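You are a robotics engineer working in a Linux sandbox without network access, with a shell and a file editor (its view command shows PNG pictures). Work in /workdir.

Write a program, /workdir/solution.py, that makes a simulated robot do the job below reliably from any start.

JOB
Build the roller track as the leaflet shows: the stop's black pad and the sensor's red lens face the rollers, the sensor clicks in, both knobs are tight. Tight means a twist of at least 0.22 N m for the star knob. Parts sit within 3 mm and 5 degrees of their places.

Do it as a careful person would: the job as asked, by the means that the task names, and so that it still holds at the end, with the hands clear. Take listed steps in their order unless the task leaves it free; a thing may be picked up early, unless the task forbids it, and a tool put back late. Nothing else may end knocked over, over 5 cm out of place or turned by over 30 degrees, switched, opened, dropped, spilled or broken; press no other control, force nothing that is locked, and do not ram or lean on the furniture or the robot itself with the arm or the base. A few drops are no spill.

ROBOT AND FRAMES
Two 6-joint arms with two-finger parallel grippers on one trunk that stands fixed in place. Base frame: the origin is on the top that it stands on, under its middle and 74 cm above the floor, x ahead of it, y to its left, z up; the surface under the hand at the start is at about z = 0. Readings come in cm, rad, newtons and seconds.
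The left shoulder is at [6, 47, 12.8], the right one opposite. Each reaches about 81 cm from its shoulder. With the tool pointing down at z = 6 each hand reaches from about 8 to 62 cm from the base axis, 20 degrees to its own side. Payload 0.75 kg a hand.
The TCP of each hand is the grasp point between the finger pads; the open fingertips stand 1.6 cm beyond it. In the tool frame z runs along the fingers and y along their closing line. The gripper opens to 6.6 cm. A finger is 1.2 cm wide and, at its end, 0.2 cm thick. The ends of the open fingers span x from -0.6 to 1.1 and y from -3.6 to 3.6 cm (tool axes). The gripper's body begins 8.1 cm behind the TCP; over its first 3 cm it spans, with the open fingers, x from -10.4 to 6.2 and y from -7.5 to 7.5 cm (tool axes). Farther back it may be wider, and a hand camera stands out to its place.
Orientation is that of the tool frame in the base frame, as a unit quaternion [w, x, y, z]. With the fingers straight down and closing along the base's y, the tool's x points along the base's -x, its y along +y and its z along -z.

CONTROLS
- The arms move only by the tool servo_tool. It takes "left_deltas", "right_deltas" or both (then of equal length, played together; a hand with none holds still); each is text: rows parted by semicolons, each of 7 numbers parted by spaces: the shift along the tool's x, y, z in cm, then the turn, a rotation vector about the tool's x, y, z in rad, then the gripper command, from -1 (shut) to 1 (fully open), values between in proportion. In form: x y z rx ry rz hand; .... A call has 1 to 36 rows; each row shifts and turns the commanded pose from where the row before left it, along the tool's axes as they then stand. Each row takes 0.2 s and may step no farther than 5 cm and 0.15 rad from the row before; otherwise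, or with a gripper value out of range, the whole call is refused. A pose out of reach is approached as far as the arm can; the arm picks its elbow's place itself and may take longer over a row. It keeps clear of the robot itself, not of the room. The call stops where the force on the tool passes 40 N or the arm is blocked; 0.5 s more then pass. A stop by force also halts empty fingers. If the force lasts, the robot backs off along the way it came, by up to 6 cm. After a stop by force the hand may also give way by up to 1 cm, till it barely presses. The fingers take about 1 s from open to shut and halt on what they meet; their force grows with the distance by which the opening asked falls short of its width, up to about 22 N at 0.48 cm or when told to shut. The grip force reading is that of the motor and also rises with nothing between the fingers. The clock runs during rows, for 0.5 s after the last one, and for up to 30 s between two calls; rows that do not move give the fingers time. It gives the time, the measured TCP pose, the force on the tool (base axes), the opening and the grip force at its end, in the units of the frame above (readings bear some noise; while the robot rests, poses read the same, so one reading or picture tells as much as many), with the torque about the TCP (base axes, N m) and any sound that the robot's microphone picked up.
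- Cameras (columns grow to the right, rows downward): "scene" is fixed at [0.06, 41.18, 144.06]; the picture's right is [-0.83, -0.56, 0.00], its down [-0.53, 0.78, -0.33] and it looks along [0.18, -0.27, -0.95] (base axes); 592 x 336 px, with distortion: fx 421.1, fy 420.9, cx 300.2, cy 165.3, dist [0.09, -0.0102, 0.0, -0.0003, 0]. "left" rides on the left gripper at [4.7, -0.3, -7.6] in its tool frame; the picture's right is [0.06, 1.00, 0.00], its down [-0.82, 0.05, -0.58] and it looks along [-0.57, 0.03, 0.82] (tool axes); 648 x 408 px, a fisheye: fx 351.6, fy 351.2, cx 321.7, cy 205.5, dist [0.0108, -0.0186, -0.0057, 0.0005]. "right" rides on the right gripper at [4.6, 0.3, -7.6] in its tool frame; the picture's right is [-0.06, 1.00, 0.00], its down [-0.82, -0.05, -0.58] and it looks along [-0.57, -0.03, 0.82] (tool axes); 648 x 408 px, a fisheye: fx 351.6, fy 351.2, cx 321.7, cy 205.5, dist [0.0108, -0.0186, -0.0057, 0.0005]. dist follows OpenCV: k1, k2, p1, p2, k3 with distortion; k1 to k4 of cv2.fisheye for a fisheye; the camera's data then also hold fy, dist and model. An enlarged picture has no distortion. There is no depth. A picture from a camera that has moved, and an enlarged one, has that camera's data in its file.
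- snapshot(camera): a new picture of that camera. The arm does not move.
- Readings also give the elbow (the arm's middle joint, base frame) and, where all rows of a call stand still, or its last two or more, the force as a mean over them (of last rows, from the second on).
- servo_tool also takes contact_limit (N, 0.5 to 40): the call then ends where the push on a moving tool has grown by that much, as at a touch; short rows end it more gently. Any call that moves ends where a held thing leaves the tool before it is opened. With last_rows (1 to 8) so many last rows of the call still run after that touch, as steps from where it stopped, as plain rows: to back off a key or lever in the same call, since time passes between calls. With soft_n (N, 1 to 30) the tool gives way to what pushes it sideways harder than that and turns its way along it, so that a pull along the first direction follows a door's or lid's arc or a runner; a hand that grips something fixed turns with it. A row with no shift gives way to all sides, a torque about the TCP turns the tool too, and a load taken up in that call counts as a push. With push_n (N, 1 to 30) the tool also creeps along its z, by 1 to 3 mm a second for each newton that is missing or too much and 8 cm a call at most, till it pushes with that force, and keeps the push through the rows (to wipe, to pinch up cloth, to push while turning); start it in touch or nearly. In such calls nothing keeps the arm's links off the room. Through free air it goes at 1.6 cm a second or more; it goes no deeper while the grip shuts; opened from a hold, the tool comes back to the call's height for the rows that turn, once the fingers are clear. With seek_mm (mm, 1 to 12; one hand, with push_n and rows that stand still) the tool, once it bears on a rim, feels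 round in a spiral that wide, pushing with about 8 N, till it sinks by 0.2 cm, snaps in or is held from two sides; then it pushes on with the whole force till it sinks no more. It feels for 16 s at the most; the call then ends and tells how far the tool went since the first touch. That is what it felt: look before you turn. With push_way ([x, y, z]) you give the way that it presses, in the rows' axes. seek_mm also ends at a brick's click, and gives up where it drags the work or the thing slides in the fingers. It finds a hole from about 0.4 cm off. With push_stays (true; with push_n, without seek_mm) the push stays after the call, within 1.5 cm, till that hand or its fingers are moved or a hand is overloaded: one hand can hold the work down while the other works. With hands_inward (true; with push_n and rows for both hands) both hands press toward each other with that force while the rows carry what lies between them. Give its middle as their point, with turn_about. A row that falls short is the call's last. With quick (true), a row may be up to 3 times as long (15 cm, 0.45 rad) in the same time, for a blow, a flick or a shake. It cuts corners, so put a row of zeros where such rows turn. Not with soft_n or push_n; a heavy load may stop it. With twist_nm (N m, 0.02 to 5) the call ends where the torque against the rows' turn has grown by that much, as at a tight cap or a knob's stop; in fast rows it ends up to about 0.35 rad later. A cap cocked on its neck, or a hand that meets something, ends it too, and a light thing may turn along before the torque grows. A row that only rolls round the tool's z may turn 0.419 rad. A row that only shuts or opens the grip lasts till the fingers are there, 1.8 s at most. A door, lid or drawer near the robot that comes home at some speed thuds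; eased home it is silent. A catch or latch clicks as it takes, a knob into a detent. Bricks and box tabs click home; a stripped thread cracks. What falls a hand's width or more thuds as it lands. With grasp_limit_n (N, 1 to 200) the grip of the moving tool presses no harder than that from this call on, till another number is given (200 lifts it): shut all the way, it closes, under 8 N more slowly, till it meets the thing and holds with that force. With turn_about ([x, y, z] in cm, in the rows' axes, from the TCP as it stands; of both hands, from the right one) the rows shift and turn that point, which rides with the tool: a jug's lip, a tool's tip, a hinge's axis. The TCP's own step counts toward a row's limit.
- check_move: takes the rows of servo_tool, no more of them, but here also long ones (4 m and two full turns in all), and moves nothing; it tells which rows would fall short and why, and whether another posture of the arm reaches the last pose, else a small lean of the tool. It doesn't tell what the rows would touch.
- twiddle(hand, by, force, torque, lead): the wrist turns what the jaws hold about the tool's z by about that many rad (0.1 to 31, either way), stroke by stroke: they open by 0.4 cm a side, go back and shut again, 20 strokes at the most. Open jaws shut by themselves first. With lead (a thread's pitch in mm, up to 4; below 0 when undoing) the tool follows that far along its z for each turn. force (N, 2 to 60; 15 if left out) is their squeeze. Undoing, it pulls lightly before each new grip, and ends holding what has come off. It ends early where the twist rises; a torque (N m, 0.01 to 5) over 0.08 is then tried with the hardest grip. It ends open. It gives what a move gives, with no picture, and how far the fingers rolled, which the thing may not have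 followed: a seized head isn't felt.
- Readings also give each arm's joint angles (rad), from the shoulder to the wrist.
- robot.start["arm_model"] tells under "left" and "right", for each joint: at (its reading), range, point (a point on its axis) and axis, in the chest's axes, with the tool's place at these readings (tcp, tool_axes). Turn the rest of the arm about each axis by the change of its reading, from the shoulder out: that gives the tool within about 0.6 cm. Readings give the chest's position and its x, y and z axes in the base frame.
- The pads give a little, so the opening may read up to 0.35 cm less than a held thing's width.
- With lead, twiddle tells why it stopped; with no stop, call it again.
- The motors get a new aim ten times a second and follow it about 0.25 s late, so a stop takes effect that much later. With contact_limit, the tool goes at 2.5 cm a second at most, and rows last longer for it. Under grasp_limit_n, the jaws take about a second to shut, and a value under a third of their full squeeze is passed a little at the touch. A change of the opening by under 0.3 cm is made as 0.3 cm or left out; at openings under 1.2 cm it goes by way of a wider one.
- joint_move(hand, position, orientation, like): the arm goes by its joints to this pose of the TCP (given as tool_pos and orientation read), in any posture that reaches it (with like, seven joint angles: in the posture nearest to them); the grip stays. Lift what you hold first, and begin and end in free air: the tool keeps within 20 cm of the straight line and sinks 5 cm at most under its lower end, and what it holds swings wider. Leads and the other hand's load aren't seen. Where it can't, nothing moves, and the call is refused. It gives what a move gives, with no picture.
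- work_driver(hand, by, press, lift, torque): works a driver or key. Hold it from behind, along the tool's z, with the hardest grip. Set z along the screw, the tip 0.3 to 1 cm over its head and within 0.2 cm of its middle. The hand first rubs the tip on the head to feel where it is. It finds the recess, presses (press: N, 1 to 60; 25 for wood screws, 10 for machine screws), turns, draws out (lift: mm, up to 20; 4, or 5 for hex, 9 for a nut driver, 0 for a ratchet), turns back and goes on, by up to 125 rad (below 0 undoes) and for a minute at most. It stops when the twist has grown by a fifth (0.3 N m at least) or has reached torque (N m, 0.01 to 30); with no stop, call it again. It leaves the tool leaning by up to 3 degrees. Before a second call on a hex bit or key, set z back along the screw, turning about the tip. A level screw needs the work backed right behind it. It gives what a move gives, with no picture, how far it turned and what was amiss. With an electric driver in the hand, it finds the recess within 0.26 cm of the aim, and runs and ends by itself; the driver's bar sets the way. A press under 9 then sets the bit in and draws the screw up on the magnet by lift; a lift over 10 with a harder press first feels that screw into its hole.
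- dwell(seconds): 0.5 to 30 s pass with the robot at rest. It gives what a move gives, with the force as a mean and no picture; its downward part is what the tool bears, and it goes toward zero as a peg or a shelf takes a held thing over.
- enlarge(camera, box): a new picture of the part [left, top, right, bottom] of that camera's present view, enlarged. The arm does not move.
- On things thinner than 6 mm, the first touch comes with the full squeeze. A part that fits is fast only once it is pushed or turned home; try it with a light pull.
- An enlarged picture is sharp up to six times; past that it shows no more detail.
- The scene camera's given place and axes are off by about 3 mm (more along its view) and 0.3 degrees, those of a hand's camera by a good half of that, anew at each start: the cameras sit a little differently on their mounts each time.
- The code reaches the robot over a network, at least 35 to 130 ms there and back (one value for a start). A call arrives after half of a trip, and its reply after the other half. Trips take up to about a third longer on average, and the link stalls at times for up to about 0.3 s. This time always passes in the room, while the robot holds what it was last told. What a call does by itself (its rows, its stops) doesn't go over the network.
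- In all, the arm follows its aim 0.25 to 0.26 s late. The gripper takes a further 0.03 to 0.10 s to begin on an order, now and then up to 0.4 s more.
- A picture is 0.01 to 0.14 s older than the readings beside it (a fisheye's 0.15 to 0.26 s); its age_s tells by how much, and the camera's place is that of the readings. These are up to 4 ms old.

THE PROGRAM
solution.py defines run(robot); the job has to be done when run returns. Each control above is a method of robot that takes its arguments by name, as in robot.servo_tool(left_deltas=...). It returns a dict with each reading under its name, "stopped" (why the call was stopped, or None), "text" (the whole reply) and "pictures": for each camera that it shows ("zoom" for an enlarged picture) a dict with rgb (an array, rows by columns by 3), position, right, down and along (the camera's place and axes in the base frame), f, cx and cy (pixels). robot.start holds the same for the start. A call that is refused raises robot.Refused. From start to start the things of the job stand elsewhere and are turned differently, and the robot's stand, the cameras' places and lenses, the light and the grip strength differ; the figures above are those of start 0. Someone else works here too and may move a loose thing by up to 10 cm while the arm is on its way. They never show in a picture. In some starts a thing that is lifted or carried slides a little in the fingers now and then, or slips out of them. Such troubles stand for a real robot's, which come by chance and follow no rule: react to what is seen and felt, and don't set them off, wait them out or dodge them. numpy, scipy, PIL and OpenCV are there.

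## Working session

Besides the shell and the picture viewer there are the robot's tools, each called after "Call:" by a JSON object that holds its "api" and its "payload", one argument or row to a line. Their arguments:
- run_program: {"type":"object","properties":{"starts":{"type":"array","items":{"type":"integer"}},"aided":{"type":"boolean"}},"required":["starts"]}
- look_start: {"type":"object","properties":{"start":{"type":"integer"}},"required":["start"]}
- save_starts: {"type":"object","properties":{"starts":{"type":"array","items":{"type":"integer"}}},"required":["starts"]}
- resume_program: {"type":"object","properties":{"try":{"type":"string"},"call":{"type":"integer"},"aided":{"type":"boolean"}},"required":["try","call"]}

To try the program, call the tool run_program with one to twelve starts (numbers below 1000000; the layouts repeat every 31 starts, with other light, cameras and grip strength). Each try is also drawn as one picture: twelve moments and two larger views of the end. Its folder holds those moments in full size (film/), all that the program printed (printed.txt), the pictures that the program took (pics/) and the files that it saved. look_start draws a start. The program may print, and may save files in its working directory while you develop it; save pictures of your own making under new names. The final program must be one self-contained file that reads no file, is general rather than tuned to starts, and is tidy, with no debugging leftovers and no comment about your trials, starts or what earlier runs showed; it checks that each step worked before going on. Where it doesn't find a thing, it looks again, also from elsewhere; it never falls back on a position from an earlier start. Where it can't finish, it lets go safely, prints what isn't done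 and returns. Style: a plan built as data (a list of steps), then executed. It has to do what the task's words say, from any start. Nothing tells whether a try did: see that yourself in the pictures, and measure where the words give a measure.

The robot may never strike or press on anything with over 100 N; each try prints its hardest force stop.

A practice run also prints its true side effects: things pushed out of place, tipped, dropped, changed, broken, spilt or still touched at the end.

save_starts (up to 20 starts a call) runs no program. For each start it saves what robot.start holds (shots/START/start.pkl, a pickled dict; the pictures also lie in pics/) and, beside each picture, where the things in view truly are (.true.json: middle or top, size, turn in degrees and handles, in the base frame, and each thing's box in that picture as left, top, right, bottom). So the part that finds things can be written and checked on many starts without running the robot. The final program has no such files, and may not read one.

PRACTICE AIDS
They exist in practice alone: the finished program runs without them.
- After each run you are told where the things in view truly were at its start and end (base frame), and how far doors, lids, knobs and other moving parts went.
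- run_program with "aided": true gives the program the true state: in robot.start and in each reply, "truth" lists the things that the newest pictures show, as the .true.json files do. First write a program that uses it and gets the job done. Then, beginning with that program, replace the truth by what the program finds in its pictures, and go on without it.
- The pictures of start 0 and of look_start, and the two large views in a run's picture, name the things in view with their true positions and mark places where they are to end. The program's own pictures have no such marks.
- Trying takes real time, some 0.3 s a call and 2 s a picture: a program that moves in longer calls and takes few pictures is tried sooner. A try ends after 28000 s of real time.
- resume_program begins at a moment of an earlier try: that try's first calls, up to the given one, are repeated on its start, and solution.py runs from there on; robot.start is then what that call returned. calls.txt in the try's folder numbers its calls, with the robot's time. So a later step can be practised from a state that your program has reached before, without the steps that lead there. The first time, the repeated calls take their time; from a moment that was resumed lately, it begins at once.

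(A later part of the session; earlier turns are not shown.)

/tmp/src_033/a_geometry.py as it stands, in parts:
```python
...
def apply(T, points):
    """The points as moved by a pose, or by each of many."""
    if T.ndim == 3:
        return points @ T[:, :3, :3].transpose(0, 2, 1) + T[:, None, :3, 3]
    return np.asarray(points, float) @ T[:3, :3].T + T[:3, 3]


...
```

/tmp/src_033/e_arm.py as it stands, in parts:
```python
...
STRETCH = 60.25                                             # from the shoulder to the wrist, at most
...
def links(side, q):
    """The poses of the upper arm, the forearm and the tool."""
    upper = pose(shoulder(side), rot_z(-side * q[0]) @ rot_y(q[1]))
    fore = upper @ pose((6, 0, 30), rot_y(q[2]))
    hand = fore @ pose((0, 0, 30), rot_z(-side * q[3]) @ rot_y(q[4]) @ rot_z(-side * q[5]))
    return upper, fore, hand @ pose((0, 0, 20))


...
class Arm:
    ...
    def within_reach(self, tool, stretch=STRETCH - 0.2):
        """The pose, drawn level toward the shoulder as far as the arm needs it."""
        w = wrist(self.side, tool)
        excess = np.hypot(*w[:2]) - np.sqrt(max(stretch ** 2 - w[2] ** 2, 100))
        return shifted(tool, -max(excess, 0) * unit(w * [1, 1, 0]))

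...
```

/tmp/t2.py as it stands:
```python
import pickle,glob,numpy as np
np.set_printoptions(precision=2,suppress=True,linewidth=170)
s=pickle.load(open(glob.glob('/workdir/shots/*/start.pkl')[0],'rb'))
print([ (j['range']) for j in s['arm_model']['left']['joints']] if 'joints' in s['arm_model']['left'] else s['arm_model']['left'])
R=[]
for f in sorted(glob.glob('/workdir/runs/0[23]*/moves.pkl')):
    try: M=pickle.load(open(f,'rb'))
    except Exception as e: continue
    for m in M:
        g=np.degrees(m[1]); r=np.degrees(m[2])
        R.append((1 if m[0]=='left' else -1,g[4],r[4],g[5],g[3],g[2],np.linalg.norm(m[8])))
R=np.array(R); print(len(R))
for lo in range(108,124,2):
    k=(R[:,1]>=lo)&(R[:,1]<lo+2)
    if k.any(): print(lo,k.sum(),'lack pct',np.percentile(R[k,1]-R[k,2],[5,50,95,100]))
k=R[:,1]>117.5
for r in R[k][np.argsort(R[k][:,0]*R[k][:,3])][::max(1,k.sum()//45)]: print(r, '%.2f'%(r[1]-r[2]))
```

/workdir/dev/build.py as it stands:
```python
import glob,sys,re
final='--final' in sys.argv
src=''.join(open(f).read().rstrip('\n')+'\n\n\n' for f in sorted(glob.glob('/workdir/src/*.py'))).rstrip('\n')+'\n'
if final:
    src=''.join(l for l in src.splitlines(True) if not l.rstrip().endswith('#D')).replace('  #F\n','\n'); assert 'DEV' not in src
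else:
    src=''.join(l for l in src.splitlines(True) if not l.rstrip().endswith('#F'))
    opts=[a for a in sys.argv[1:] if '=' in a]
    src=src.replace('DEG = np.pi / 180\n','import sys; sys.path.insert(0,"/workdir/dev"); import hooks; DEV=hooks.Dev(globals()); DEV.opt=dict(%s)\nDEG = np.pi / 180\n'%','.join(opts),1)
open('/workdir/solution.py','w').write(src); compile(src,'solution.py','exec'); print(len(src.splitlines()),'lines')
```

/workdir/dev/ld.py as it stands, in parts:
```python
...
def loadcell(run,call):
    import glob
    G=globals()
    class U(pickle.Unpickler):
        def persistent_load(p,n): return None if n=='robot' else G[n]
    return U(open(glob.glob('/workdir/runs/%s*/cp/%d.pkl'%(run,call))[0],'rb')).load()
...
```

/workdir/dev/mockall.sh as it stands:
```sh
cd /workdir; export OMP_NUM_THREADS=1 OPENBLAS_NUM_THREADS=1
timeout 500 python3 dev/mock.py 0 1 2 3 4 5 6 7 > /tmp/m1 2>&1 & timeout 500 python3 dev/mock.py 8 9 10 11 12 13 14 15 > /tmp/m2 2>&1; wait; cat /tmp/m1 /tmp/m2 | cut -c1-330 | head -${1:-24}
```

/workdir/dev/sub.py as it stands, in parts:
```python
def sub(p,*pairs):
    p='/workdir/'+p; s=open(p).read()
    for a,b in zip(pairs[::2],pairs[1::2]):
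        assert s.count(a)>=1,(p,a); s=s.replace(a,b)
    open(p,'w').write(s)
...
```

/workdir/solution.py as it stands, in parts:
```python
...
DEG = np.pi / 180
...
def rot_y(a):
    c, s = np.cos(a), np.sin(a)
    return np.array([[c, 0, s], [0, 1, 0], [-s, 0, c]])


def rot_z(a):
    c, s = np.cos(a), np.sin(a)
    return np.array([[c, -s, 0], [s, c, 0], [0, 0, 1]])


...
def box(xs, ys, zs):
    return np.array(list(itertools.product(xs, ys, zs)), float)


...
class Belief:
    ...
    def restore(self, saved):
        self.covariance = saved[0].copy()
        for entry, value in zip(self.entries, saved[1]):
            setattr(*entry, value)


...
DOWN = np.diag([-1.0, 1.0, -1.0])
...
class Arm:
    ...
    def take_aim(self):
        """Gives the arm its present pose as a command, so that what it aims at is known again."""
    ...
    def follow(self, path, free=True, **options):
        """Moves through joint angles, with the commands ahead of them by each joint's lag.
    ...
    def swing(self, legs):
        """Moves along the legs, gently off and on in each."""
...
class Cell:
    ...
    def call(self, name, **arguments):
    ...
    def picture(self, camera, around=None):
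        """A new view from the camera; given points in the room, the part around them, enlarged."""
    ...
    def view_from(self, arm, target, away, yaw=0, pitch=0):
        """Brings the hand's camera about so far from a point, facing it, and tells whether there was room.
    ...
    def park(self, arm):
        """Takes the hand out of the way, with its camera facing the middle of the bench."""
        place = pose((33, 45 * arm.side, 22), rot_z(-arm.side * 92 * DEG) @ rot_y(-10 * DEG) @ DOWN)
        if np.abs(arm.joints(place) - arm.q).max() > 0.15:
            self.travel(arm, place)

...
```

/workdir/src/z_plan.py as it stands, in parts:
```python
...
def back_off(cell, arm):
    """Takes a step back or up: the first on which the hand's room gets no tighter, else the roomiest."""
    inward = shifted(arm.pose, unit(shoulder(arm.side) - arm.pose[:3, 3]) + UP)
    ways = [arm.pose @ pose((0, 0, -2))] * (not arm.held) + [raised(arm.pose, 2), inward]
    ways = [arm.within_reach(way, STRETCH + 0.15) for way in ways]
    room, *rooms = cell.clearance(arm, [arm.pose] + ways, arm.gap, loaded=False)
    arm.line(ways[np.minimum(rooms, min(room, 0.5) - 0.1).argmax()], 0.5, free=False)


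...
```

```bash
cd /workdir; cat >> /tmp/t2.py <<'E'
print('-----')
k=(R[:,1]>104)&(np.abs(R[:,3])>60)
for r in R[k][np.argsort(-R[k][:,1])][:28]: print(r, '%.2f'%(r[1]-r[2]))
print('--- straight elbow')
for lo in range(16,34,2):
    k=(R[:,5]>=lo)&(R[:,5]<lo+2)
    if k.any(): print(lo,k.sum(),'force pct',np.percentile(R[k,6],[5,50,95,100]))
E
python3 /tmp/t2.py | sed -n '/-----/,$p'; grep -l "passed its limit" runs/0[23]*/dev.log
```

```text
-----
[  1.   122.14 115.39 134.28 -35.04  20.09   5.76] 6.75
[  1.   121.42 119.   124.76 -29.34  26.76  15.17] 2.42
[  1.   121.36 118.98 124.14 -29.65  26.29   6.11] 2.39
[  -1.    121.3   120.53 -123.06   37.09   27.39   11.84] 0.76
[  -1.    120.78  120.31 -115.63   43.83   31.97    9.67] 0.47
[   1.    120.4   119.29 -128.25   30.85   31.49   10.03] 1.11
[   1.    120.37  119.43 -129.17   28.73   32.6    10.92] 0.94
[  1.   120.21 119.33 133.63 -34.56  26.28   0.71] 0.88
[  1.   119.7  116.61 135.96 -33.36  22.81  13.05] 3.09
[  -1.    119.34  119.91 -118.65   38.92   80.52    6.32] -0.57
[  1.   119.28 118.71 120.38 -31.33  26.18   7.52] 0.56
[ -1.   118.72 119.02 118.7  -34.04  27.37   1.97] -0.31
[  -1.    118.55  117.77 -117.21   36.74   26.69    3.11] 0.78
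[ -1.   118.3  118.82 116.02 -34.24  26.95  11.51] -0.52
[ -1.   117.73 115.05 -61.17  -7.01  26.68   3.2 ] 2.68
[  -1.    117.56  116.82 -124.6    38.75   34.29   10.76] 0.74
[  -1.    117.46  117.41 -124.71   38.66   34.66   10.02] 0.05
[  -1.    116.56  116.15 -123.65   29.44   40.79   10.33] 0.41
[  -1.    116.54  116.89 -125.98   35.79   34.76    9.25] -0.35
[  -1.    115.65  115.11 -131.17   33.26   41.      1.75] 0.55
[  -1.    115.6   116.1  -127.62   32.77   39.7    10.45] -0.51
[  -1.    115.3   115.71 -112.84   45.3    49.72    2.52] -0.42
[   1.    114.98  115.25 -127.82   31.46   49.37    3.24] -0.27
[  1.   114.86 115.37 138.69 -32.1   33.78  11.61] -0.51
[  -1.    114.32  113.97 -118.09   38.21   41.79    4.94] 0.34
[   1.    114.05  114.49 -129.05   28.99   50.68    3.55] -0.45
[  -1.    113.04  112.83 -132.81   32.46   45.47    9.32] 0.21
[  -1.    113.03  112.5  -115.57   37.17   44.72    3.63] 0.52
--- straight elbow
16 1 force pct [6.09 6.09 6.09 6.09]
18 1 force pct [4.32 4.32 4.32 4.32]
20 21 force pct [ 1.01  4.81 13.54 17.23]
22 9 force pct [ 3.36  8.21 11.96 13.05]
24 35 force pct [ 1.83  9.04 11.19 11.8 ]
26 139 force pct [ 1.95  9.57 11.97 16.29]
28 82 force pct [ 1.49  6.49 11.87 14.51]
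30 342 force pct [ 1.77  7.27 12.45 14.39]
32 256 force pct [ 1.12  6.66 12.47 13.92]
runs/021_start13/dev.log
runs/023_start13/dev.log
runs/034_start163/dev.log
runs/035_start163/dev.log
```

```bash
cd /workdir; python3 dev/build.py 'steps=[]' && cat >> solution.py <<'E'

def run(robot):
    cell=Cell(robot); arm=cell.arms[0]; cell.park(cell.arms[1])
    for roll in (90,110,125,135,145,155,165,-110,-125,-135,-150,-165):
        base=np.radians([30,10,55,0,90,roll]); arm.swing([np.linspace(arm.q,base,30)]); out=[]
        for b in range(94,125,2):
            q=base.copy(); q[4]=b*DEG
            r=arm.follow([q,q],free=False); lack=b-arm.read[4]/DEG; out.append('%d:%.1f'%(b,lack))
            if r['cut short'] or lack>2.2: out.append(str(r['cut short'])[:100]+str(arm.force)); break
        print(roll,*out[-7:])
        if not arm.aim_known: arm.take_aim()
        arm.follow(list(np.linspace(arm.q,base,8)),free=False)
E
```

```text
2305 lines
```

Call:
{"api": "run_program", "payload": {
  "starts": [163]
}}

```text
start 163: the program ran to its end; ended at 261 s after 221 calls; force stops 0; side effects: none; picture: runs/036_start163/film.png
truly, at the start (base frame, cm): track frame middle [35.6, 3.7, 3.2], turned -88.0 degrees; steel roller middle [31.6, 37.4, 2.2], turned -87.0 degrees; steel roller middle [24.5, -22.5, 2.2], turned -91.0 degrees; steel roller middle [32.1, 26.2, 2.2], turned -87.0 degrees; steel roller middle [24.4, -33.7, 2.2], turned -91.0 degrees; brake roller middle [31.9, 31.8, 2.2], turned -87.0 degrees; brake roller middle [24.5, -28.1, 2.2], turned -91.0 degrees; end stop middle [41.6, -48.2, 2.5], turned -68.0 degrees; guide rail middle [53.4, 23.8, 0.8], turned -93.0 degrees; guide rail middle [54.0, -6.5, 0.8], turned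 -95.0 degrees; star knob middle [21.5, 45.5, 1.3], turned -108.0 degrees; star knob middle [43.5, 50.5, 1.3], turned -91.0 degrees; photo sensor middle [61.4, -27.5, 1.0], turned -147.0 degrees; roller cradle middle [24.5, -28.2, 1.3], turned -91.0 degrees; roller cradle middle [31.9, 31.7, 1.3], turned -87.0 degrees; leaflet middle [68.4, 6.1, 13.3], turned -91.0 degrees
truly, at the end (base frame, cm): track frame middle [35.6, 3.7, 3.2], turned -88.0 degrees; steel roller middle [31.6, 37.4, 2.2], turned -87.0 degrees; steel roller middle [24.5, -22.5, 2.2], turned -91.0 degrees; steel roller middle [32.1, 26.2, 2.2], turned -87.0 degrees; steel roller middle [24.4, -33.7, 2.2], turned -91.0 degrees; brake roller middle [31.9, 31.8, 2.2], turned -87.0 degrees; brake roller middle [24.5, -28.1, 2.2], turned -91.0 degrees; end stop middle [41.6, -48.2, 2.5], turned -68.0 degrees; guide rail middle [53.4, 23.8, 0.8], turned -93.0 degrees; guide rail middle [54.0, -6.5, 0.8], turned -95.0 degrees; star knob middle [21.5, 45.5, 1.3], turned -108.0 degrees; star knob middle [43.5, 50.5, 1.3], turned -91.0 degrees; photo sensor middle [61.4, -27.5, 1.0], turned -147.0 degrees; roller cradle middle [24.5, -28.2, 1.3], turned -91.0 degrees; roller cradle middle [31.9, 31.7, 1.3], turned -87.0 degrees; leaflet middle [68.4, 6.1, 13.3], turned -91.0 degrees
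90 112:0.5 114:0.5 116:0.6 118:0.4 120:0.5 122:0.8 124:0.6
110 112:0.4 114:0.4 116:-0.0 118:-0.1 120:0.1 122:0.1 124:-0.0
125 112:0.2 114:-0.1 116:-0.4 118:0.2 120:0.5 122:0.5 124:-0.1
135 112:0.2 114:0.3 116:0.7 118:0.0 120:-0.0 122:0.4 124:0.5
145 112:0.2 114:0.2 116:0.2 118:0.3 120:0.4 122:-0.0 124:0.3
155 112:0.4 114:0.3 116:0.3 118:0.3 120:0.4 122:0.3 124:0.4
165 112:-0.1 114:0.4 116:0.7 118:0.2 120:0.3 122:0.4 124:0.8
-110 112:0.2 114:0.0 116:-0.1 118:0.2 120:0.4 122:0.1 124:0.1
-125 112:0.1 114:0.1 116:-0.2 118:-0.1 120:0.1 122:0.0 124:0.4
-135 112:-0.5 114:-0.1 116:0.2 118:-0.1 120:-0.4 122:-0.1 124:0.0
-150 112:-0.1 114:0.0 116:-0.3 118:-0.0 120:0.0 122:0.1 124:0.1
-165 112:-0.0 114:-0.2 116:0.2 118:-0.1 120:0.2 122:-0.2 124:-0.1
```

View /workdir/runs/035_start163/film.png

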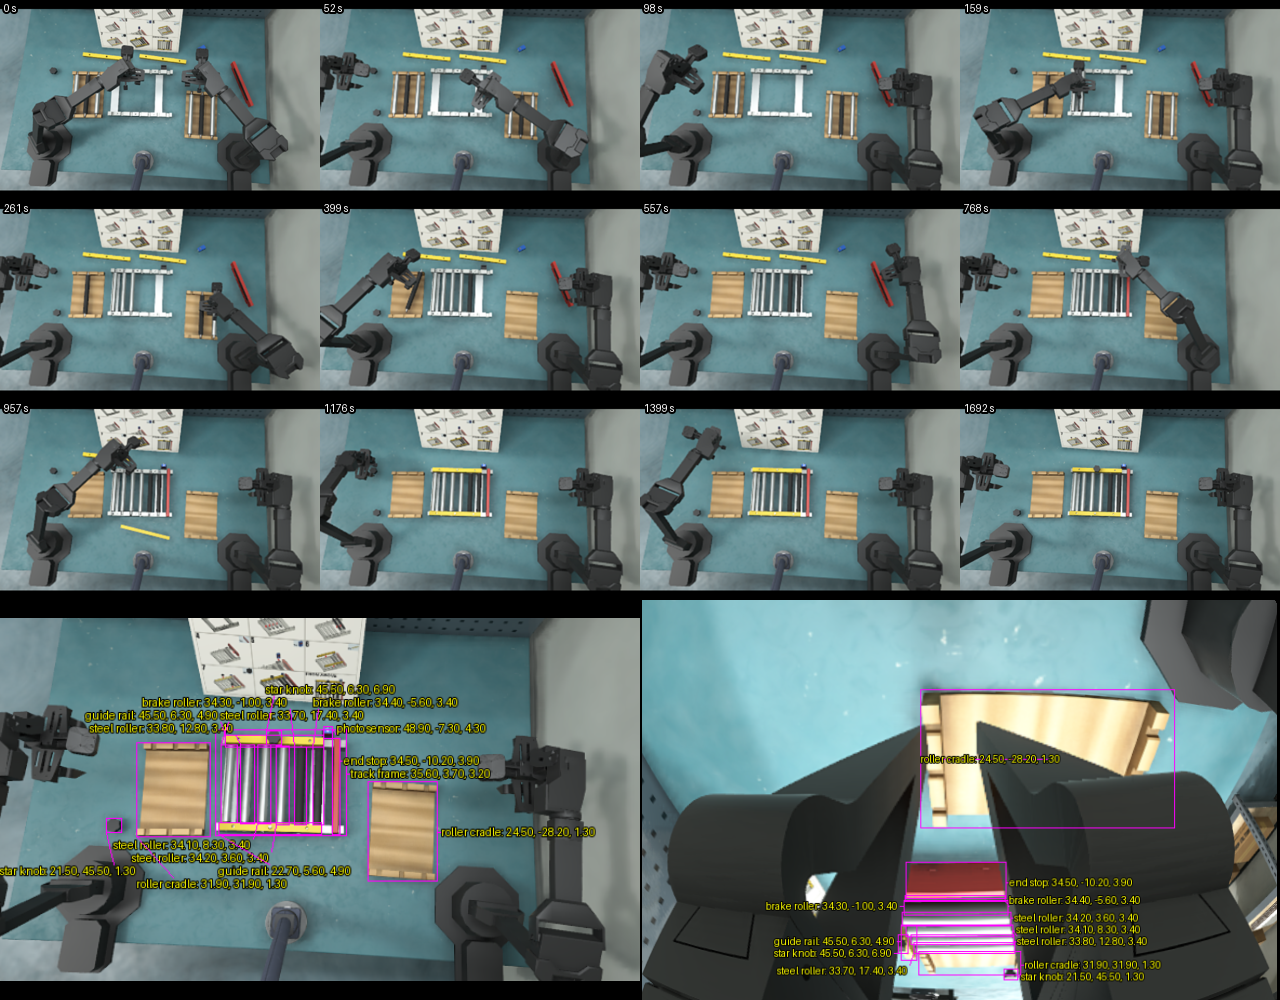

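```bash
cd /workdir; cat > /tmp/t1.py <<'E'
exec(open('/workdir/dev/ld.py').read())
M=pickle.load(open('/workdir/runs/034_start163/moves.pkl','rb'))
c=loadcell('034_start163',753); arm=c.arms[0]
M2=pickle.load(open('/workdir/runs/035_start163/moves.pkl','rb'))
for m in [m for m in M if 742<=m[-1]<=755 or 1016<m[-1]<1030]+[m for m in M2 if m[-1]<=760]:
        u,f,T=links(1,m[1]+arm.offsets)
        print(m[-1],'lack',np.degrees(m[1]-m[2]),'tcp',T[:3,3],'wrist',apply(T,(0,0,-20)),'elbow',f[:3,3],'x',T[:3,0],'y',T[:3,1])
E
python3 /tmp/t1.py; ls runs/034_start163/pics | sed -n '1,6p'; ls runs/034_start163/pics | grep png | awk 'NR>200 && NR<260' | tr '\n' ' '
```

```text
743 lack [-0.02  0.21 -0.13 -0.16  0.05 -0.14] tcp [55.88 43.98  8.62] wrist [59.77 37.07 26.98] elbow [30.48 42.48 30.59] x [-0.87 -0.49  0.  ] y [-0.45  0.8   0.4 ]
744 lack [-0.08  0.51 -1.07 -0.53  2.42 -0.54] tcp [54.99 40.92 11.67] wrist [61.69 29.33 26.53] elbow [33.21 38.36 23.8 ] x [ 0.37 -0.64 -0.67] y [-0.87 -0.5   0.  ]
747 lack [-0.08  0.47 -0.99 -0.35  0.88 -0.55] tcp [55.54 40.37 11.09] wrist [61.38 27.25 25.02] elbow [33.19 37.3  22.94] x [ 0.5  -0.52 -0.7 ] y [-0.82 -0.55 -0.17]
751 lack [ 0.   -0.93  0.16 -0.3   0.09  0.2 ] tcp [55.01 43.57  4.47] wrist [61.35 30.69 18.4 ] elbow [33.15 39.   24.41] x [ 0.52 -0.5  -0.7 ] y [-0.8  -0.58 -0.17]
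754 lack [ 0.05 -0.51  0.4   0.44 -0.57 -0.14] tcp [55.41 42.31  4.9 ] wrist [62.06 29.45 18.7 ] elbow [33.67 38.34 22.57] x [ 0.5  -0.5  -0.71] y [-0.8  -0.58 -0.15]
755 lack [-0.04  4.82  0.49  0.45  3.09 -0.06] tcp [56.01 41.15  6.13] wrist [62.83 28.18 19.74] elbow [34.35 37.61 19.42] x [ 0.5  -0.49 -0.72] y [-0.8  -0.58 -0.16]
1017 lack [-0.08 -0.24  0.28  0.   -0.23  0.13] tcp [54.82 48.63 10.66] wrist [60.52 45.64 29.59] elbow [30.56 46.39 31.03] x [-0.92 -0.33  0.22] y [-0.28  0.93  0.23]
1018 lack [ 0.11 -0.39 -0.51 -0.43  2.39 -0.48] tcp [55.1  40.79 11.69] wrist [61.65 29.12 26.55] elbow [33.22 38.26 23.69] x [ 0.36 -0.65 -0.67] y [-0.87 -0.49 -0.  ]
1021 lack [-0.09 -0.83  0.97  0.18  0.56  0.57] tcp [55.84 40.74 11.67] wrist [61.5  28.62 26.54] elbow [33.15 38.01 23.65] x [ 0.31 -0.67 -0.67] y [-0.91 -0.42 -0.  ]
1025 lack [ 0.09 -0.75  0.29 -0.39 -0.16 -0.15] tcp [54.87 43.8   4.82] wrist [59.94 31.41 19.68] elbow [32.   39.49 27.06] x [ 0.28 -0.69 -0.67] y [-0.93 -0.38  0.  ]
1029 lack [ 0.16  0.16 -0.74 -0.19 -0.3   0.17] tcp [50.26 46.93 23.07] wrist [53.73 46.89 42.77] elbow [24.22 46.96 37.37] x [-0.98  0.01  0.17] y [ 0.01  1.   -0.  ]
754 lack [ 0.04 -0.35  0.82  0.4  -0.37 -0.35] tcp [54.75 43.59  5.52] wrist [61.39 30.74 19.32] elbow [33.07 39.05 24.64] x [ 0.5  -0.5  -0.71] y [-0.8  -0.58 -0.15]
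755 lack [-0.09 -0.6   0.65  0.53 -0.51 -0.2 ] tcp [55.56 42.38  7.02] wrist [62.18 29.45 20.77] elbow [33.61 38.38 22.78] x [ 0.51 -0.49 -0.71] y [-0.8  -0.58 -0.17]
756 lack [ 0.03  4.97 -0.95  0.49  6.75 -0.19] tcp [55.95 41.17  8.27] wrist [62.65 28.11 21.85] elbow [34.26 37.58 19.77] x [ 0.51 -0.48 -0.71] y [-0.79 -0.59 -0.17]
759 lack [-0.29 -0.3   0.22  0.03 -0.69  0.09] tcp [55.28 45.01 16.62] wrist [59.84 38.03 34.8 ] elbow [30.54 42.91 30.61] x [-0.46 -0.86 -0.22] y [-0.86  0.37  0.36]
760 lack [-0.15  0.03  0.37  0.31 -0.36 -0.01] tcp [50.12 46.83 23.07] wrist [53.6  46.78 42.77] elbow [24.06 46.92 37.49] x [-0.98  0.01  0.17] y [ 0.01  1.   -0.  ]
000_left.json
000_left.png
000_right.json
000_right.png
000_scene.json
000_scene.png
1277_zoom.png 1278_zoom.png 1282_left.png 1283_zoom.png 1284_zoom.png 1285_zoom.png 1286_zoom.png 1287_zoom.png 1288_zoom.png 1293_right.png 1294_zoom.png 1295_zoom.png 1296_zoom.png 1297_zoom.png 1300_right.png 1301_zoom.png 1302_zoom.png 1303_zoom.png 1305_zoom.png 1306_zoom.png 1307_scene.png 1308_zoom.png 1312_zoom.png 1315_zoom.png 1319_zoom.png 1323_left.png 1324_zoom.png 1325_zoom.png 1326_zoom.png 1330_left.png 1331_zoom.png 1332_zoom.png 1333_zoom.png 1334_zoom.png 1335_zoom.png 1336_zoom.png 1341_right.png 1342_zoom.png 1343_zoom.png 1344_zoom.png 1349_left.png 1350_zoom.png 1352_zoom.png 1353_zoom.png 1354_zoom.png 1355_scene.png 1356_zoom.png 1359_zoom.png 135_left.png 1362_zoom.png 1366_zoom.png 136_zoom.png 1370_left.png 1371_zoom.png 1372_zoom.png 1373_zoom.png 1377_left.png 1378_zoom.png 1379_zoom.png 
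```

```bash
cd /workdir; python3 dev/build.py 'steps=[]' 'resume=("034_start163",753)' && cat >> solution.py <<'E'

def run(robot):
    cell=DEV.restore(robot); arm,eye=cell.arms
    a=arm.q.copy(); b=np.radians([17.45,66.04,22.81,-33.36,119.7,135.96])+arm.offsets
    R=rot_z(-100*DEG)@rot_y(25*DEG)@DOWN
    cell.view_from(eye,np.array([60,28,12.]),42,-20,30) or print('no view')
    for s in np.linspace(0,1,9):
        q=a+s*(b-a); r=arm.follow([q,q],free=False); cell.call('dwell',seconds=0.5)
        print(s,np.degrees(q-arm.q),arm.force,r['cut short'])
        if r['cut short'] or np.abs(q-arm.q).max()>2*DEG: break
    P=box((50,75),(20,45),(0,28))
    for n,v in (('a',cell.picture(eye.camera,P)),('b',cell.picture(cell.scene,P)),('c',cell.picture(eye.camera))): cv2.imwrite(n+'.png',v.rgb[...,::-1])
E
```

```text
2305 lines
```

Call:
{"api": "resume_program", "payload": {
  "try": "034_start163",
  "call": 753
}}

```text
start 163: the program ran to its end; ended at 1376 s after 22 calls; force stops 0; side effects: none; picture: runs/037_start163/film.png
truly, at the start (base frame, cm): track frame middle [35.6, 3.7, 3.2], turned -88.0 degrees; steel roller middle [31.6, 37.4, 2.2], turned -87.0 degrees; steel roller middle [24.5, -22.5, 2.2], turned -91.0 degrees; steel roller middle [32.1, 26.2, 2.2], turned -87.0 degrees; steel roller middle [24.4, -33.7, 2.2], turned -91.0 degrees; brake roller middle [31.9, 31.8, 2.2], turned -87.0 degrees; brake roller middle [24.5, -28.1, 2.2], turned -91.0 degrees; end stop middle [41.6, -48.2, 2.5], turned -68.0 degrees; guide rail middle [53.4, 23.8, 0.8], turned -93.0 degrees; guide rail middle [54.0, -6.5, 0.8], turned -95.0 degrees; star knob middle [21.5, 45.5, 1.3], turned -108.0 degrees; star knob middle [43.5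, 50.5, 1.3], turned -91.0 degrees; photo sensor middle [61.4, -27.5, 1.0], turned -147.0 degrees; roller cradle middle [24.5, -28.2, 1.3], turned -91.0 degrees; roller cradle middle [31.9, 31.7, 1.3], turned -87.0 degrees; leaflet middle [68.4, 6.1, 13.3], turned -91.0 degrees
truly, at the end (base frame, cm): track frame middle [35.6, 3.7, 3.2], turned -88.0 degrees; steel roller middle [33.8, 12.8, 3.4], turned -88.0 degrees; steel roller middle [34.1, 8.3, 3.4], turned 92.0 degrees; steel roller middle [33.7, 17.4, 3.4], turned -88.0 degrees; steel roller middle [34.2, 3.6, 3.4], turned 92.0 degrees; brake roller middle [34.5, -5.6, 3.4], turned 92.0 degrees; brake roller middle [34.3, -1.0, 3.4], turned -88.0 degrees; end stop middle [34.5, -10.2, 3.9], turned -88.0 degrees; guide rail middle [45.5, 6.3, 4.9], turned 92.0 degrees; guide rail middle [22.7, 5.6, 4.9], turned -88.0 degrees; star knob middle [21.5, 45.5, 1.3], turned -108.0 degrees; star knob middle [54.1, 45.6, 1.7], turned -151.0 degrees; roller cradle middle [31.9, 31.9, 1.3], turned -87.0 degrees; leaflet middle [68.4, 6.1, 13.3], turned -91.0 degrees
0.0 [ 0.05  0.14  0.78 -0.03 -0.52 -0.06] [-8.7  3.8  0.2] False
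0.125 [ 0.03 -0.34  0.26  0.33 -0.08  0.07] [-10.1   2.8   0.4] False
0.25 [ 0.15 -0.13  0.06  0.08 -0.05 -0.09] [-10.5   2.8   1.2] False
0.375 [ 0.16 -0.17  0.03 -0.02 -0.07 -0.13] [-9.9  2.7  0. ] False
0.5 [-0.02 -0.36  0.13  0.48 -0.18 -0.17] [-3.9  2.   0.6] False
0.625 [-0.1  -0.62  0.34 -0.03 -0.35 -0.39] [-5.1  2.   0.3] False
0.75 [ 0.   -0.24  0.07  0.16 -0.19 -0.37] [-10.4   3.7   0.8] False
0.875 [-0.03  1.52  0.12  0.17 -0.03 -0.42] [-21.1   7.5   2.3] False
1.0 [ 0.    3.31 -1.34 -0.07  2.08 -0.86] [-28.3  10.1   2. ] False
```

```bash
cd /workdir; d=$(ls -d runs/037*); cat $d/printed.txt; python3 - <<E
import cv2,numpy as np
I=[cv2.imread('$d/%s.png'%n) for n in 'abc']
h=max(i.shape[0] for i in I[:2]); M=np.zeros((h+420,sum(i.shape[1] for i in I[:2]),3),np.uint8)
M[:I[0].shape[0],:I[0].shape[1]]=I[0]; M[:I[1].shape[0],I[0].shape[1]:]=I[1]; M[h:h+408,:648]=I[2]
cv2.imwrite('pics/a.png',M); print(M.shape)
E
```

```text
0.0 [ 0.05  0.14  0.78 -0.03 -0.52 -0.06] [-8.7  3.8  0.2] False
0.125 [ 0.03 -0.34  0.26  0.33 -0.08  0.07] [-10.1   2.8   0.4] False
0.25 [ 0.15 -0.13  0.06  0.08 -0.05 -0.09] [-10.5   2.8   1.2] False
0.375 [ 0.16 -0.17  0.03 -0.02 -0.07 -0.13] [-9.9  2.7  0. ] False
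0.5 [-0.02 -0.36  0.13  0.48 -0.18 -0.17] [-3.9  2.   0.6] False
0.625 [-0.1  -0.62  0.34 -0.03 -0.35 -0.39] [-5.1  2.   0.3] False
0.75 [ 0.   -0.24  0.07  0.16 -0.19 -0.37] [-10.4   3.7   0.8] False
0.875 [-0.03  1.52  0.12  0.17 -0.03 -0.42] [-21.1   7.5   2.3] False
1.0 [ 0.    3.31 -1.34 -0.07  2.08 -0.86] [-28.3  10.1   2. ] False
(1068, 1240, 3)
```

View /workdir/pics/a.png

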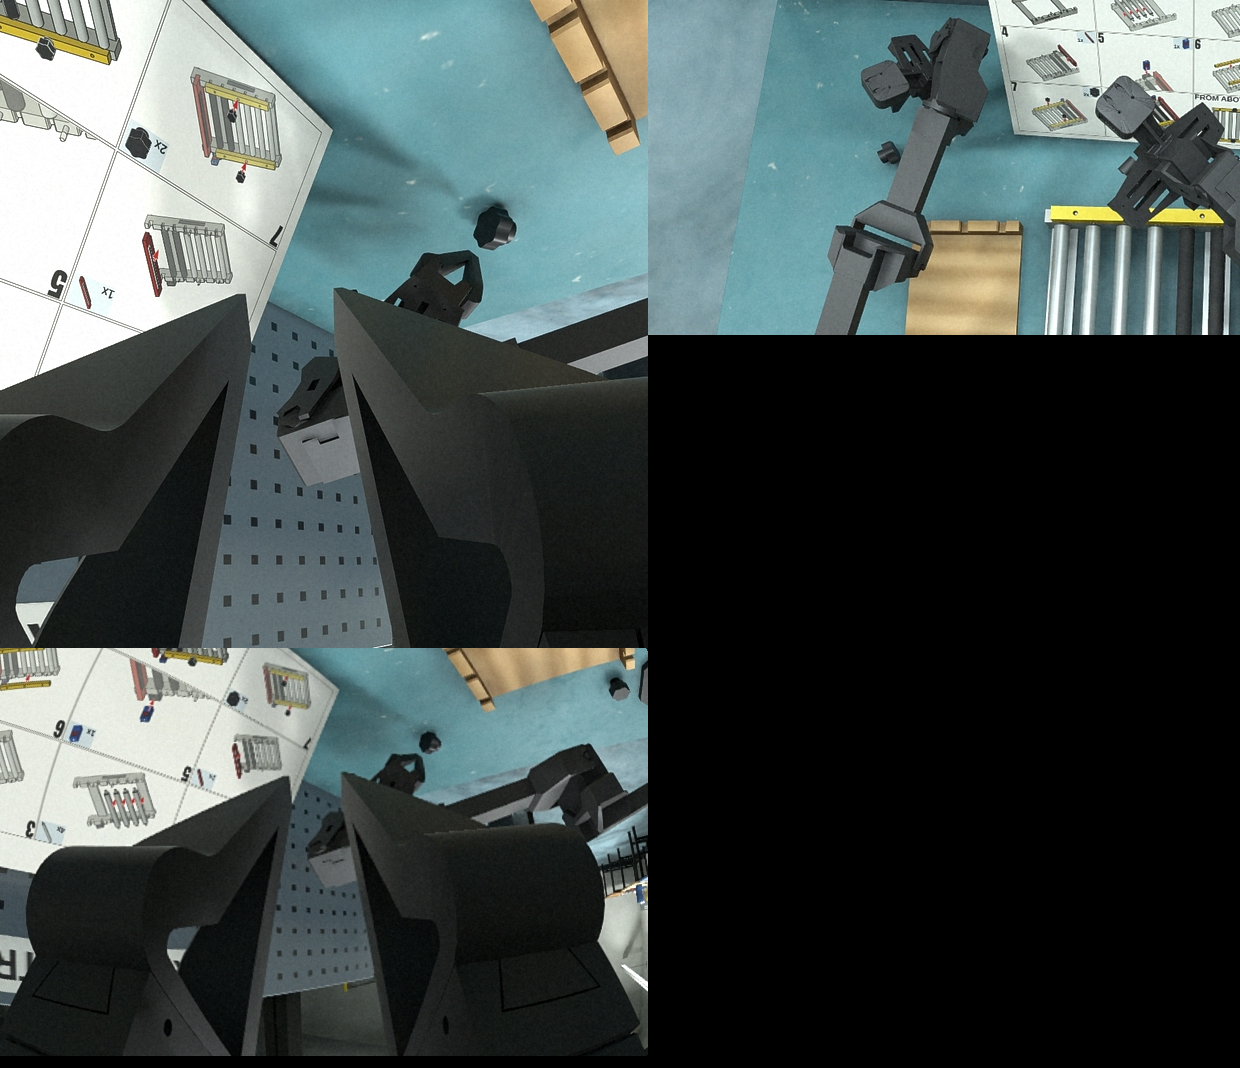

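```bash
cd /workdir; cat > /tmp/t2.py <<'E'
import pickle,glob,numpy as np
np.set_printoptions(precision=2,suppress=True,linewidth=170)
R=[]
for f in sorted(glob.glob('/workdir/runs/0[123]*/moves.pkl')):
    try: M=pickle.load(open(f,'rb'))
    except Exception as e: continue
    for m in M:
        g=np.degrees(m[1]); r=np.degrees(m[2])
        R.append(np.r_[int(f.split('/')[-2][:3]),m[6],g,g-r,np.linalg.norm(m[8])])
R=np.array(R); print(len(R))
for lo in range(54,72,2):
    k=(R[:,3]>=lo)&(R[:,3]<lo+2)&(R[:,1]>0)
    if k.any(): print(lo,k.sum(),'lack pct',np.percentile(R[k,9],[5,50,95,100]))
for r in R[np.argsort(-R[:,3])][:14]: print(r)
E
python3 /tmp/t2.py
```

```text
24469
54 175 lack pct [-0.77 -0.16  0.48  1.04]
56 119 lack pct [-0.83 -0.16  0.62  1.45]
58 48 lack pct [-0.83 -0.19  0.87  1.21]
60 42 lack pct [-0.98  0.07  0.51  0.94]
62 25 lack pct [-0.73  0.05  2.61  3.6 ]
64 6 lack pct [1.03 1.21 2.26 2.34]
[ 34.     0.    17.45  66.04  22.81 -33.36 119.7  135.96  -0.04   4.82   0.49   0.45   3.09  -0.06  13.05]
[ 35.     0.    17.56  65.38  20.09 -35.04 122.14 134.28   0.03   4.97  -0.95   0.49   6.75  -0.19   5.76]
[ 17.     1.    41.17  64.78  11.5    4.13 112.9   43.77  -0.2    1.03  -3.6   -0.26  -0.01   0.     9.72]
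[ 17.     1.    41.17  64.78  11.5    4.13 112.88  43.77  -0.2    1.04  -3.62  -0.26  -0.02   0.     9.78]
[ 17.     1.    41.17  64.78  11.5    4.13 112.5   43.77  -0.2    1.06  -3.66  -0.26  -0.38   0.     9.22]
[ 17.     1.    41.17  64.78  11.5    4.13 114.21  43.89  -0.21   1.37  -4.17  -0.27   1.71   0.11  11.61]
[ 17.     1.    41.17  64.78  11.5    4.29 114.22  43.89  -0.17   2.01  -5.55  -0.13   2.49   0.    12.44]
[ 17.     1.    41.16  64.77  11.5    4.13 114.23  44.12  -0.56   2.34  -4.27   0.12   2.5    0.23   7.26]
[ 34.     0.    53.55  64.6   11.56  -2.8  107.98 140.03  -0.04   3.23  -7.15   0.29   4.01  -0.29   8.17]
[ 30.     1.    43.09  63.96  33.97  36.08  55.84 120.25   0.06  -0.36   0.54  -0.01  -0.22   0.04  10.97]
[ 26.     1.    40.13  63.61  26.79  22.13  69.6  129.47   0.    -0.46  -0.13  -0.17   0.17   0.27   2.08]
[ 30.     1.    43.08  63.48  32.25  35.17  57.66 121.7   -0.03  -0.73   0.59   0.16  -0.43  -0.4    4.01]
[ 34.     0.    53.17  63.45  11.56  -2.84 109.12 139.59   0.02   2.1   -4.03   0.24   2.37  -0.32   1.84]
[ 30.     0.    43.21  63.31  29.65  34.11  59.86 124.17  -0.03  -0.65  -0.49   0.03   0.21   0.07   4.51]
```

```bash
cd /workdir; python3 dev/build.py 'steps=[]' 'resume=("034_start163",753)' && cat >> solution.py <<'E'

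def run(robot):
    cell=DEV.restore(robot); arm,eye=cell.arms
    a0=arm.q.copy(); b0=np.radians([17.45,66.04,22.81,-33.36,119.7,135.96])+arm.offsets
    up=a0-np.radians([0,6,0,0,0,0]); arm.follow(list(np.linspace(a0,up,8)),free=False)
    for swing in (-12,-4,-2,0):
        d=np.eye(6)[0]*swing*DEG; a,b=a0+d,b0+d
        arm.follow(list(np.linspace(arm.q,up+d,12)),free=False); arm.follow(list(np.linspace(arm.q,a+0.3*(b-a),8)),free=False)
        for s in (0.5,0.75,0.875,1):
            q=a+s*(b-a); r=arm.follow([q,q],free=False); cell.call('dwell',seconds=0.5)
            print(swing,s,np.degrees(q-arm.q),arm.force,r['cut short'])
        arm.follow(list(np.linspace(arm.q,up+d,12)),free=False)
E
```

```text
2305 lines
```

Call:
{"api": "resume_program", "payload": {
  "try": "034_start163",
  "call": 753
}}

```text
start 163: the program ran to its end; ended at 1419 s after 45 calls; force stops 1, the hardest at 40 N; side effects: none; picture: runs/038_start163/film.png
truly, at the start (base frame, cm): track frame middle [35.6, 3.7, 3.2], turned -88.0 degrees; steel roller middle [31.6, 37.4, 2.2], turned -87.0 degrees; steel roller middle [24.5, -22.5, 2.2], turned -91.0 degrees; steel roller middle [32.1, 26.2, 2.2], turned -87.0 degrees; steel roller middle [24.4, -33.7, 2.2], turned -91.0 degrees; brake roller middle [31.9, 31.8, 2.2], turned -87.0 degrees; brake roller middle [24.5, -28.1, 2.2], turned -91.0 degrees; end stop middle [41.6, -48.2, 2.5], turned -68.0 degrees; guide rail middle [53.4, 23.8, 0.8], turned -93.0 degrees; guide rail middle [54.0, -6.5, 0.8], turned -95.0 degrees; star knob middle [21.5, 45.5, 1.3], turned -108.0 degrees; star knob middle [43.5, 50.5, 1.3], turned -91.0 degrees; photo sensor middle [61.4, -27.5, 1.0], turned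 -147.0 degrees; roller cradle middle [24.5, -28.2, 1.3], turned -91.0 degrees; roller cradle middle [31.9, 31.7, 1.3], turned -87.0 degrees; leaflet middle [68.4, 6.1, 13.3], turned -91.0 degrees
truly, at the end (base frame, cm): track frame middle [35.6, 3.7, 3.2], turned -88.0 degrees; steel roller middle [33.8, 12.8, 3.4], turned -88.0 degrees; steel roller middle [34.1, 8.3, 3.4], turned 92.0 degrees; steel roller middle [33.7, 17.4, 3.4], turned -88.0 degrees; steel roller middle [34.2, 3.6, 3.4], turned 92.0 degrees; brake roller middle [34.5, -5.6, 3.4], turned 92.0 degrees; brake roller middle [34.3, -1.0, 3.4], turned -88.0 degrees; end stop middle [34.5, -10.2, 3.9], turned -88.0 degrees; guide rail middle [45.5, 6.3, 4.9], turned 92.0 degrees; guide rail middle [22.7, 5.6, 4.9], turned -88.0 degrees; star knob middle [21.5, 45.5, 1.3], turned -108.0 degrees; star knob middle [54.3, 45.7, 1.6], turned -151.0 degrees; photo sensor middle [48.9, -7.3, 4.3], turned -88.0 degrees; roller cradle middle [31.9, 31.9, 1.3], turned -87.0 degrees; roller cradle middle [24.5, -28.2, 1.3], turned -91.0 degrees; leaflet middle [68.4, 6.1, 13.3], turned -91.0 degrees
-12 0.5 [-0.   -0.96  1.5   0.39 -0.95  0.17] [-12.3   0.5   0.1] False
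-12 0.75 [ 0.01 -0.21  1.8   0.64 -1.    0.37] [-16.1   2.3   1.4] False
-12 0.875 [-0.02  2.58  2.37  0.05  1.01  0.61] [-36.2   4.7   2.2] False
-12 1 [ 0.1   3.72 -0.3  -0.22  3.52 -0.12] [ 9.8 -1.9 -0.9] stopped in row 2 (left hand): the force on the tool passed its limit at 40 N (the readings are from after the stop); the commanded pose is now the measured one
-4 0.5 [ 0.17  0.64  0.69  0.49 -0.37  0.06] [-10.1   2.3   0.3] False
-4 0.75 [ 0.09  0.84 -0.48  0.19  0.04 -0.26] [-6.7  1.7 -0.5] False
-4 0.875 [ 0.09  1.49 -0.99 -0.06  0.42 -0.82] [-10.    3.1   0.1] False
-4 1 [ 0.07  2.76 -2.09 -0.15  1.64 -0.92] [-7.3  2.4  0.9] False
-2 0.5 [ 0.17  0.13  1.56  0.36 -0.81  0.17] [-11.6   2.9   0.2] False
-2 0.75 [ 0.18  0.45  0.9   0.24 -0.25 -0.03] [ 0.1 -0.5  0.6] False
-2 0.875 [ 0.07  1.26 -0.42  0.17  0.24 -0.59] [-10.6   2.4  -0.7] False
-2 1 [ 0.1   3.23 -1.46 -0.07  2.02 -0.92] [-21.2   7.    0.7] False
0 0.5 [ 0.07  0.93  0.02  0.3  -0.05 -0.57] [-9.4  2.9  0.5] False
0 0.75 [-0.04  0.58  0.73  0.25 -0.43 -0.37] [-10.1   3.7  -1.1] False
0 0.875 [ 0.    1.31 -0.32  0.17 -0.01 -0.7 ] [-10.9   4.1   1. ] False
0 1 [-0.01  2.8  -2.42 -0.19  1.64 -1.44] [-15.3   5.2  -0.2] False
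```

```bash
cd /workdir; cat runs/038*/printed.txt
```

```text
-12 0.5 [-0.   -0.96  1.5   0.39 -0.95  0.17] [-12.3   0.5   0.1] False
-12 0.75 [ 0.01 -0.21  1.8   0.64 -1.    0.37] [-16.1   2.3   1.4] False
-12 0.875 [-0.02  2.58  2.37  0.05  1.01  0.61] [-36.2   4.7   2.2] False
-12 1 [ 0.1   3.72 -0.3  -0.22  3.52 -0.12] [ 9.8 -1.9 -0.9] stopped in row 2 (left hand): the force on the tool passed its limit at 40 N (the readings are from after the stop); the commanded pose is now the measured one
-4 0.5 [ 0.17  0.64  0.69  0.49 -0.37  0.06] [-10.1   2.3   0.3] False
-4 0.75 [ 0.09  0.84 -0.48  0.19  0.04 -0.26] [-6.7  1.7 -0.5] False
-4 0.875 [ 0.09  1.49 -0.99 -0.06  0.42 -0.82] [-10.    3.1   0.1] False
-4 1 [ 0.07  2.76 -2.09 -0.15  1.64 -0.92] [-7.3  2.4  0.9] False
-2 0.5 [ 0.17  0.13  1.56  0.36 -0.81  0.17] [-11.6   2.9   0.2] False
-2 0.75 [ 0.18  0.45  0.9   0.24 -0.25 -0.03] [ 0.1 -0.5  0.6] False
-2 0.875 [ 0.07  1.26 -0.42  0.17  0.24 -0.59] [-10.6   2.4  -0.7] False
-2 1 [ 0.1   3.23 -1.46 -0.07  2.02 -0.92] [-21.2   7.    0.7] False
0 0.5 [ 0.07  0.93  0.02  0.3  -0.05 -0.57] [-9.4  2.9  0.5] False
0 0.75 [-0.04  0.58  0.73  0.25 -0.43 -0.37] [-10.1   3.7  -1.1] False
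0 0.875 [ 0.    1.31 -0.32  0.17 -0.01 -0.7 ] [-10.9   4.1   1. ] False
0 1 [-0.01  2.8  -2.42 -0.19  1.64 -1.44] [-15.3   5.2  -0.2] False
```

```bash
cd /workdir; python3 - <<'E'
import sys; sys.path.insert(0,'dev')
from sub import sub,cut
sub('src/z_plan.py','''    ways = [arm.within_reach(way, STRETCH + 0.15) for way in ways]
''','''    ways = [arm.within_reach(way) for way in ways]
''')
E
python3 dev/build.py 'resume=("034_start163",753)' 'steps=[10]' recover=1
```

```text
2305 lines
```

Call:
{"api": "resume_program", "payload": {
  "try": "034_start163",
  "call": 753
}}

```text
start 163: the program ran to its end; ended at 1708 s after 186 calls; force stops 0; side effects: none; picture: runs/039_start163/film.png
truly, at the start (base frame, cm): track frame middle [35.6, 3.7, 3.2], turned -88.0 degrees; steel roller middle [31.6, 37.4, 2.2], turned -87.0 degrees; steel roller middle [24.5, -22.5, 2.2], turned -91.0 degrees; steel roller middle [32.1, 26.2, 2.2], turned -87.0 degrees; steel roller middle [24.4, -33.7, 2.2], turned -91.0 degrees; brake roller middle [31.9, 31.8, 2.2], turned -87.0 degrees; brake roller middle [24.5, -28.1, 2.2], turned -91.0 degrees; end stop middle [41.6, -48.2, 2.5], turned -68.0 degrees; guide rail middle [53.4, 23.8, 0.8], turned -93.0 degrees; guide rail middle [54.0, -6.5, 0.8], turned -95.0 degrees; star knob middle [21.5, 45.5, 1.3], turned -108.0 degrees; star knob middle [43.5, 50.5, 1.3], turned -91.0 degrees; photo sensor middle [61.4, -27.5, 1.0], turned -147.0 degrees; roller cradle middle [24.5, -28.2, 1.3], turned -91.0 degrees; roller cradle middle [31.9, 31.7, 1.3], turned -87.0 degrees; leaflet middle [68.4, 6.1, 13.3], turned -91.0 degrees
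truly, at the end (base frame, cm): track frame middle [35.5, 3.8, 3.2], turned -88.0 degrees; steel roller middle [33.8, 12.8, 3.4], turned -88.0 degrees; steel roller middle [34.1, 8.3, 3.4], turned 92.0 degrees; steel roller middle [33.6, 17.5, 3.4], turned -88.0 degrees; steel roller middle [34.1, 3.7, 3.4], turned 92.0 degrees; brake roller middle [34.4, -5.6, 3.4], turned 92.0 degrees; brake roller middle [34.2, -1.0, 3.4], turned -88.0 degrees; end stop middle [34.5, -10.1, 3.9], turned -88.0 degrees; guide rail middle [45.4, 6.4, 4.9], turned 92.0 degrees; guide rail middle [22.6, 5.6, 4.9], turned -88.0 degrees; star knob middle [21.5, 45.5, 1.3], turned -108.0 degrees; star knob middle [45.4, 6.4, 6.9], turned -33.0 degrees; photo sensor middle [48.9, -7.2, 4.3], turned -88.0 degrees; roller cradle middle [31.9, 31.9, 1.3], turned -87.0 degrees; roller cradle middle [24.5, -28.2, 1.3], turned -91.0 degrees
The roller track is built.
```

```bash
cd /workdir; cat runs/039*/printed.txt; bash dev/mockall.sh 20
```

```text
The roller track is built.
0 623s 302 calls cpu 18  L0+0 L0+0 R0+0 R0+0 R0+0 L0+0 R0+0 R6+6/R0+0 L0+0 R5+6 L0+0 L1+0  set()
1 724s 336 calls cpu 21  L0+0 R0+0 L0+0 R0+0 R0+0 L0+0 R1+1 R1+0/L7+8 R3+3/L2+1 L0+3 L0+0 L1+1/R0+0  set()
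2 630s 313 calls cpu 12  L0+0 L0+0 R0+0 R0+0 R0+0 L0+0 R0+0 R0+0/R5+6/R0+0 R1+2 L0+0 L1+0 L0+0  set()
3 621s 312 calls cpu 12  L0+0 L0+0 R0+1 R0+0 R0+0 L0+1 R0+0 R2+0/R5+6/R0+0 R3+3 L0+0 L1+2 L0+0  set()
4 664s 319 calls cpu 11  L0+0 R0+0 L1+0 R0+0 L0+1 R0+0 R0+0 R1+1/R5+9 R0+0 L0+0 L0+0/R0+0 L0+0  set()
5 740s 362 calls cpu 47  L0+0 L0+0 R0+0 R0+0 R0+0 L0+0/R0+0 R0+0 R1+1/R5+6/R0+0 L1+4 R0+0 L0+0/R0+0 L2+1/L0+0  set()
6 658s 315 calls cpu 17  R0+0 L0+0 R0+0 L0+0 R0+1 L0+0 R1+0/R1+3 R0+0/L5+8 L0+0 R4+3 L0+0 L0+0  set()
7 648s 328 calls cpu 39  L0+0 L0+0 R0+0 R0+0 R0+0 L0+0/R0+0 R0+0 R6+6/R0+0 R0+0 L2+0 L0+0/R0+0 L0+0  set()
8 644s 325 calls cpu 18  L0+0 L0+0 R0+1 R1+1 R0+0 L0+1 R0+0 R3+0/R5+6/R0+1 R3+5 L0+0 L0+2 L3+3/L0+0  set()
9 609s 298 calls cpu 8  L0+0 L0+0 R0+1 R0+0 R0+0 L0+0 R1+0 R5+6/R0+0 L3+3 L0+0 L0+0 L0+0  set()
10 626s 316 calls cpu 16  L0+0 L0+0 R0+1 R0+0 R0+0 L0+0 R0+0 R0+0/R5+6/R0+0 R3+3 L0+0 L0+2 L2+0  set()
11 649s 328 calls cpu 28  L0+0 L0+0 R0+0 R0+0 R0+0 L0+0/R0+0 R0+0 R7+4/R0+0 R0+0 L0+0 L1+1/R0+0 L1+0  set()
12 681s 317 calls cpu 9  R0+0 L0+0 R0+0 L0+1 R0+0 L1+2 R1+0 R7+5/L0+0 L0+0 R1+0 L0+0 L1+1/R0+0  set()
13 634s 304 calls cpu 8  L0+1 R0+0 L0+0 R1+0 R0+0 L0+0 R2+0 R8+11 R3+1 L0+0 L1+2/R0+0 L0+0  set()
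14 692s 321 calls cpu 12  L0+0 R0+0 L1+0 R0+0 R0+0 L0+0 R2+0 R4+3/L5+8 L0+0 R1+1 L0+0 L2+1/R0+0  set()
15 667s 384 calls cpu 10  L0+0 L0+0 R0+0 R0+0 R0+0 L1+4 R1+0 R0+0/R7+5 L0+0 R0+0 L0+2 L2+3/L0+0  set()
```

```bash
cd /workdir; cp -r src /tmp/src_040; python3 dev/build.py slip=0.002 'weights={"knob":7,"sensor":2}'
```

```text
2305 lines
```

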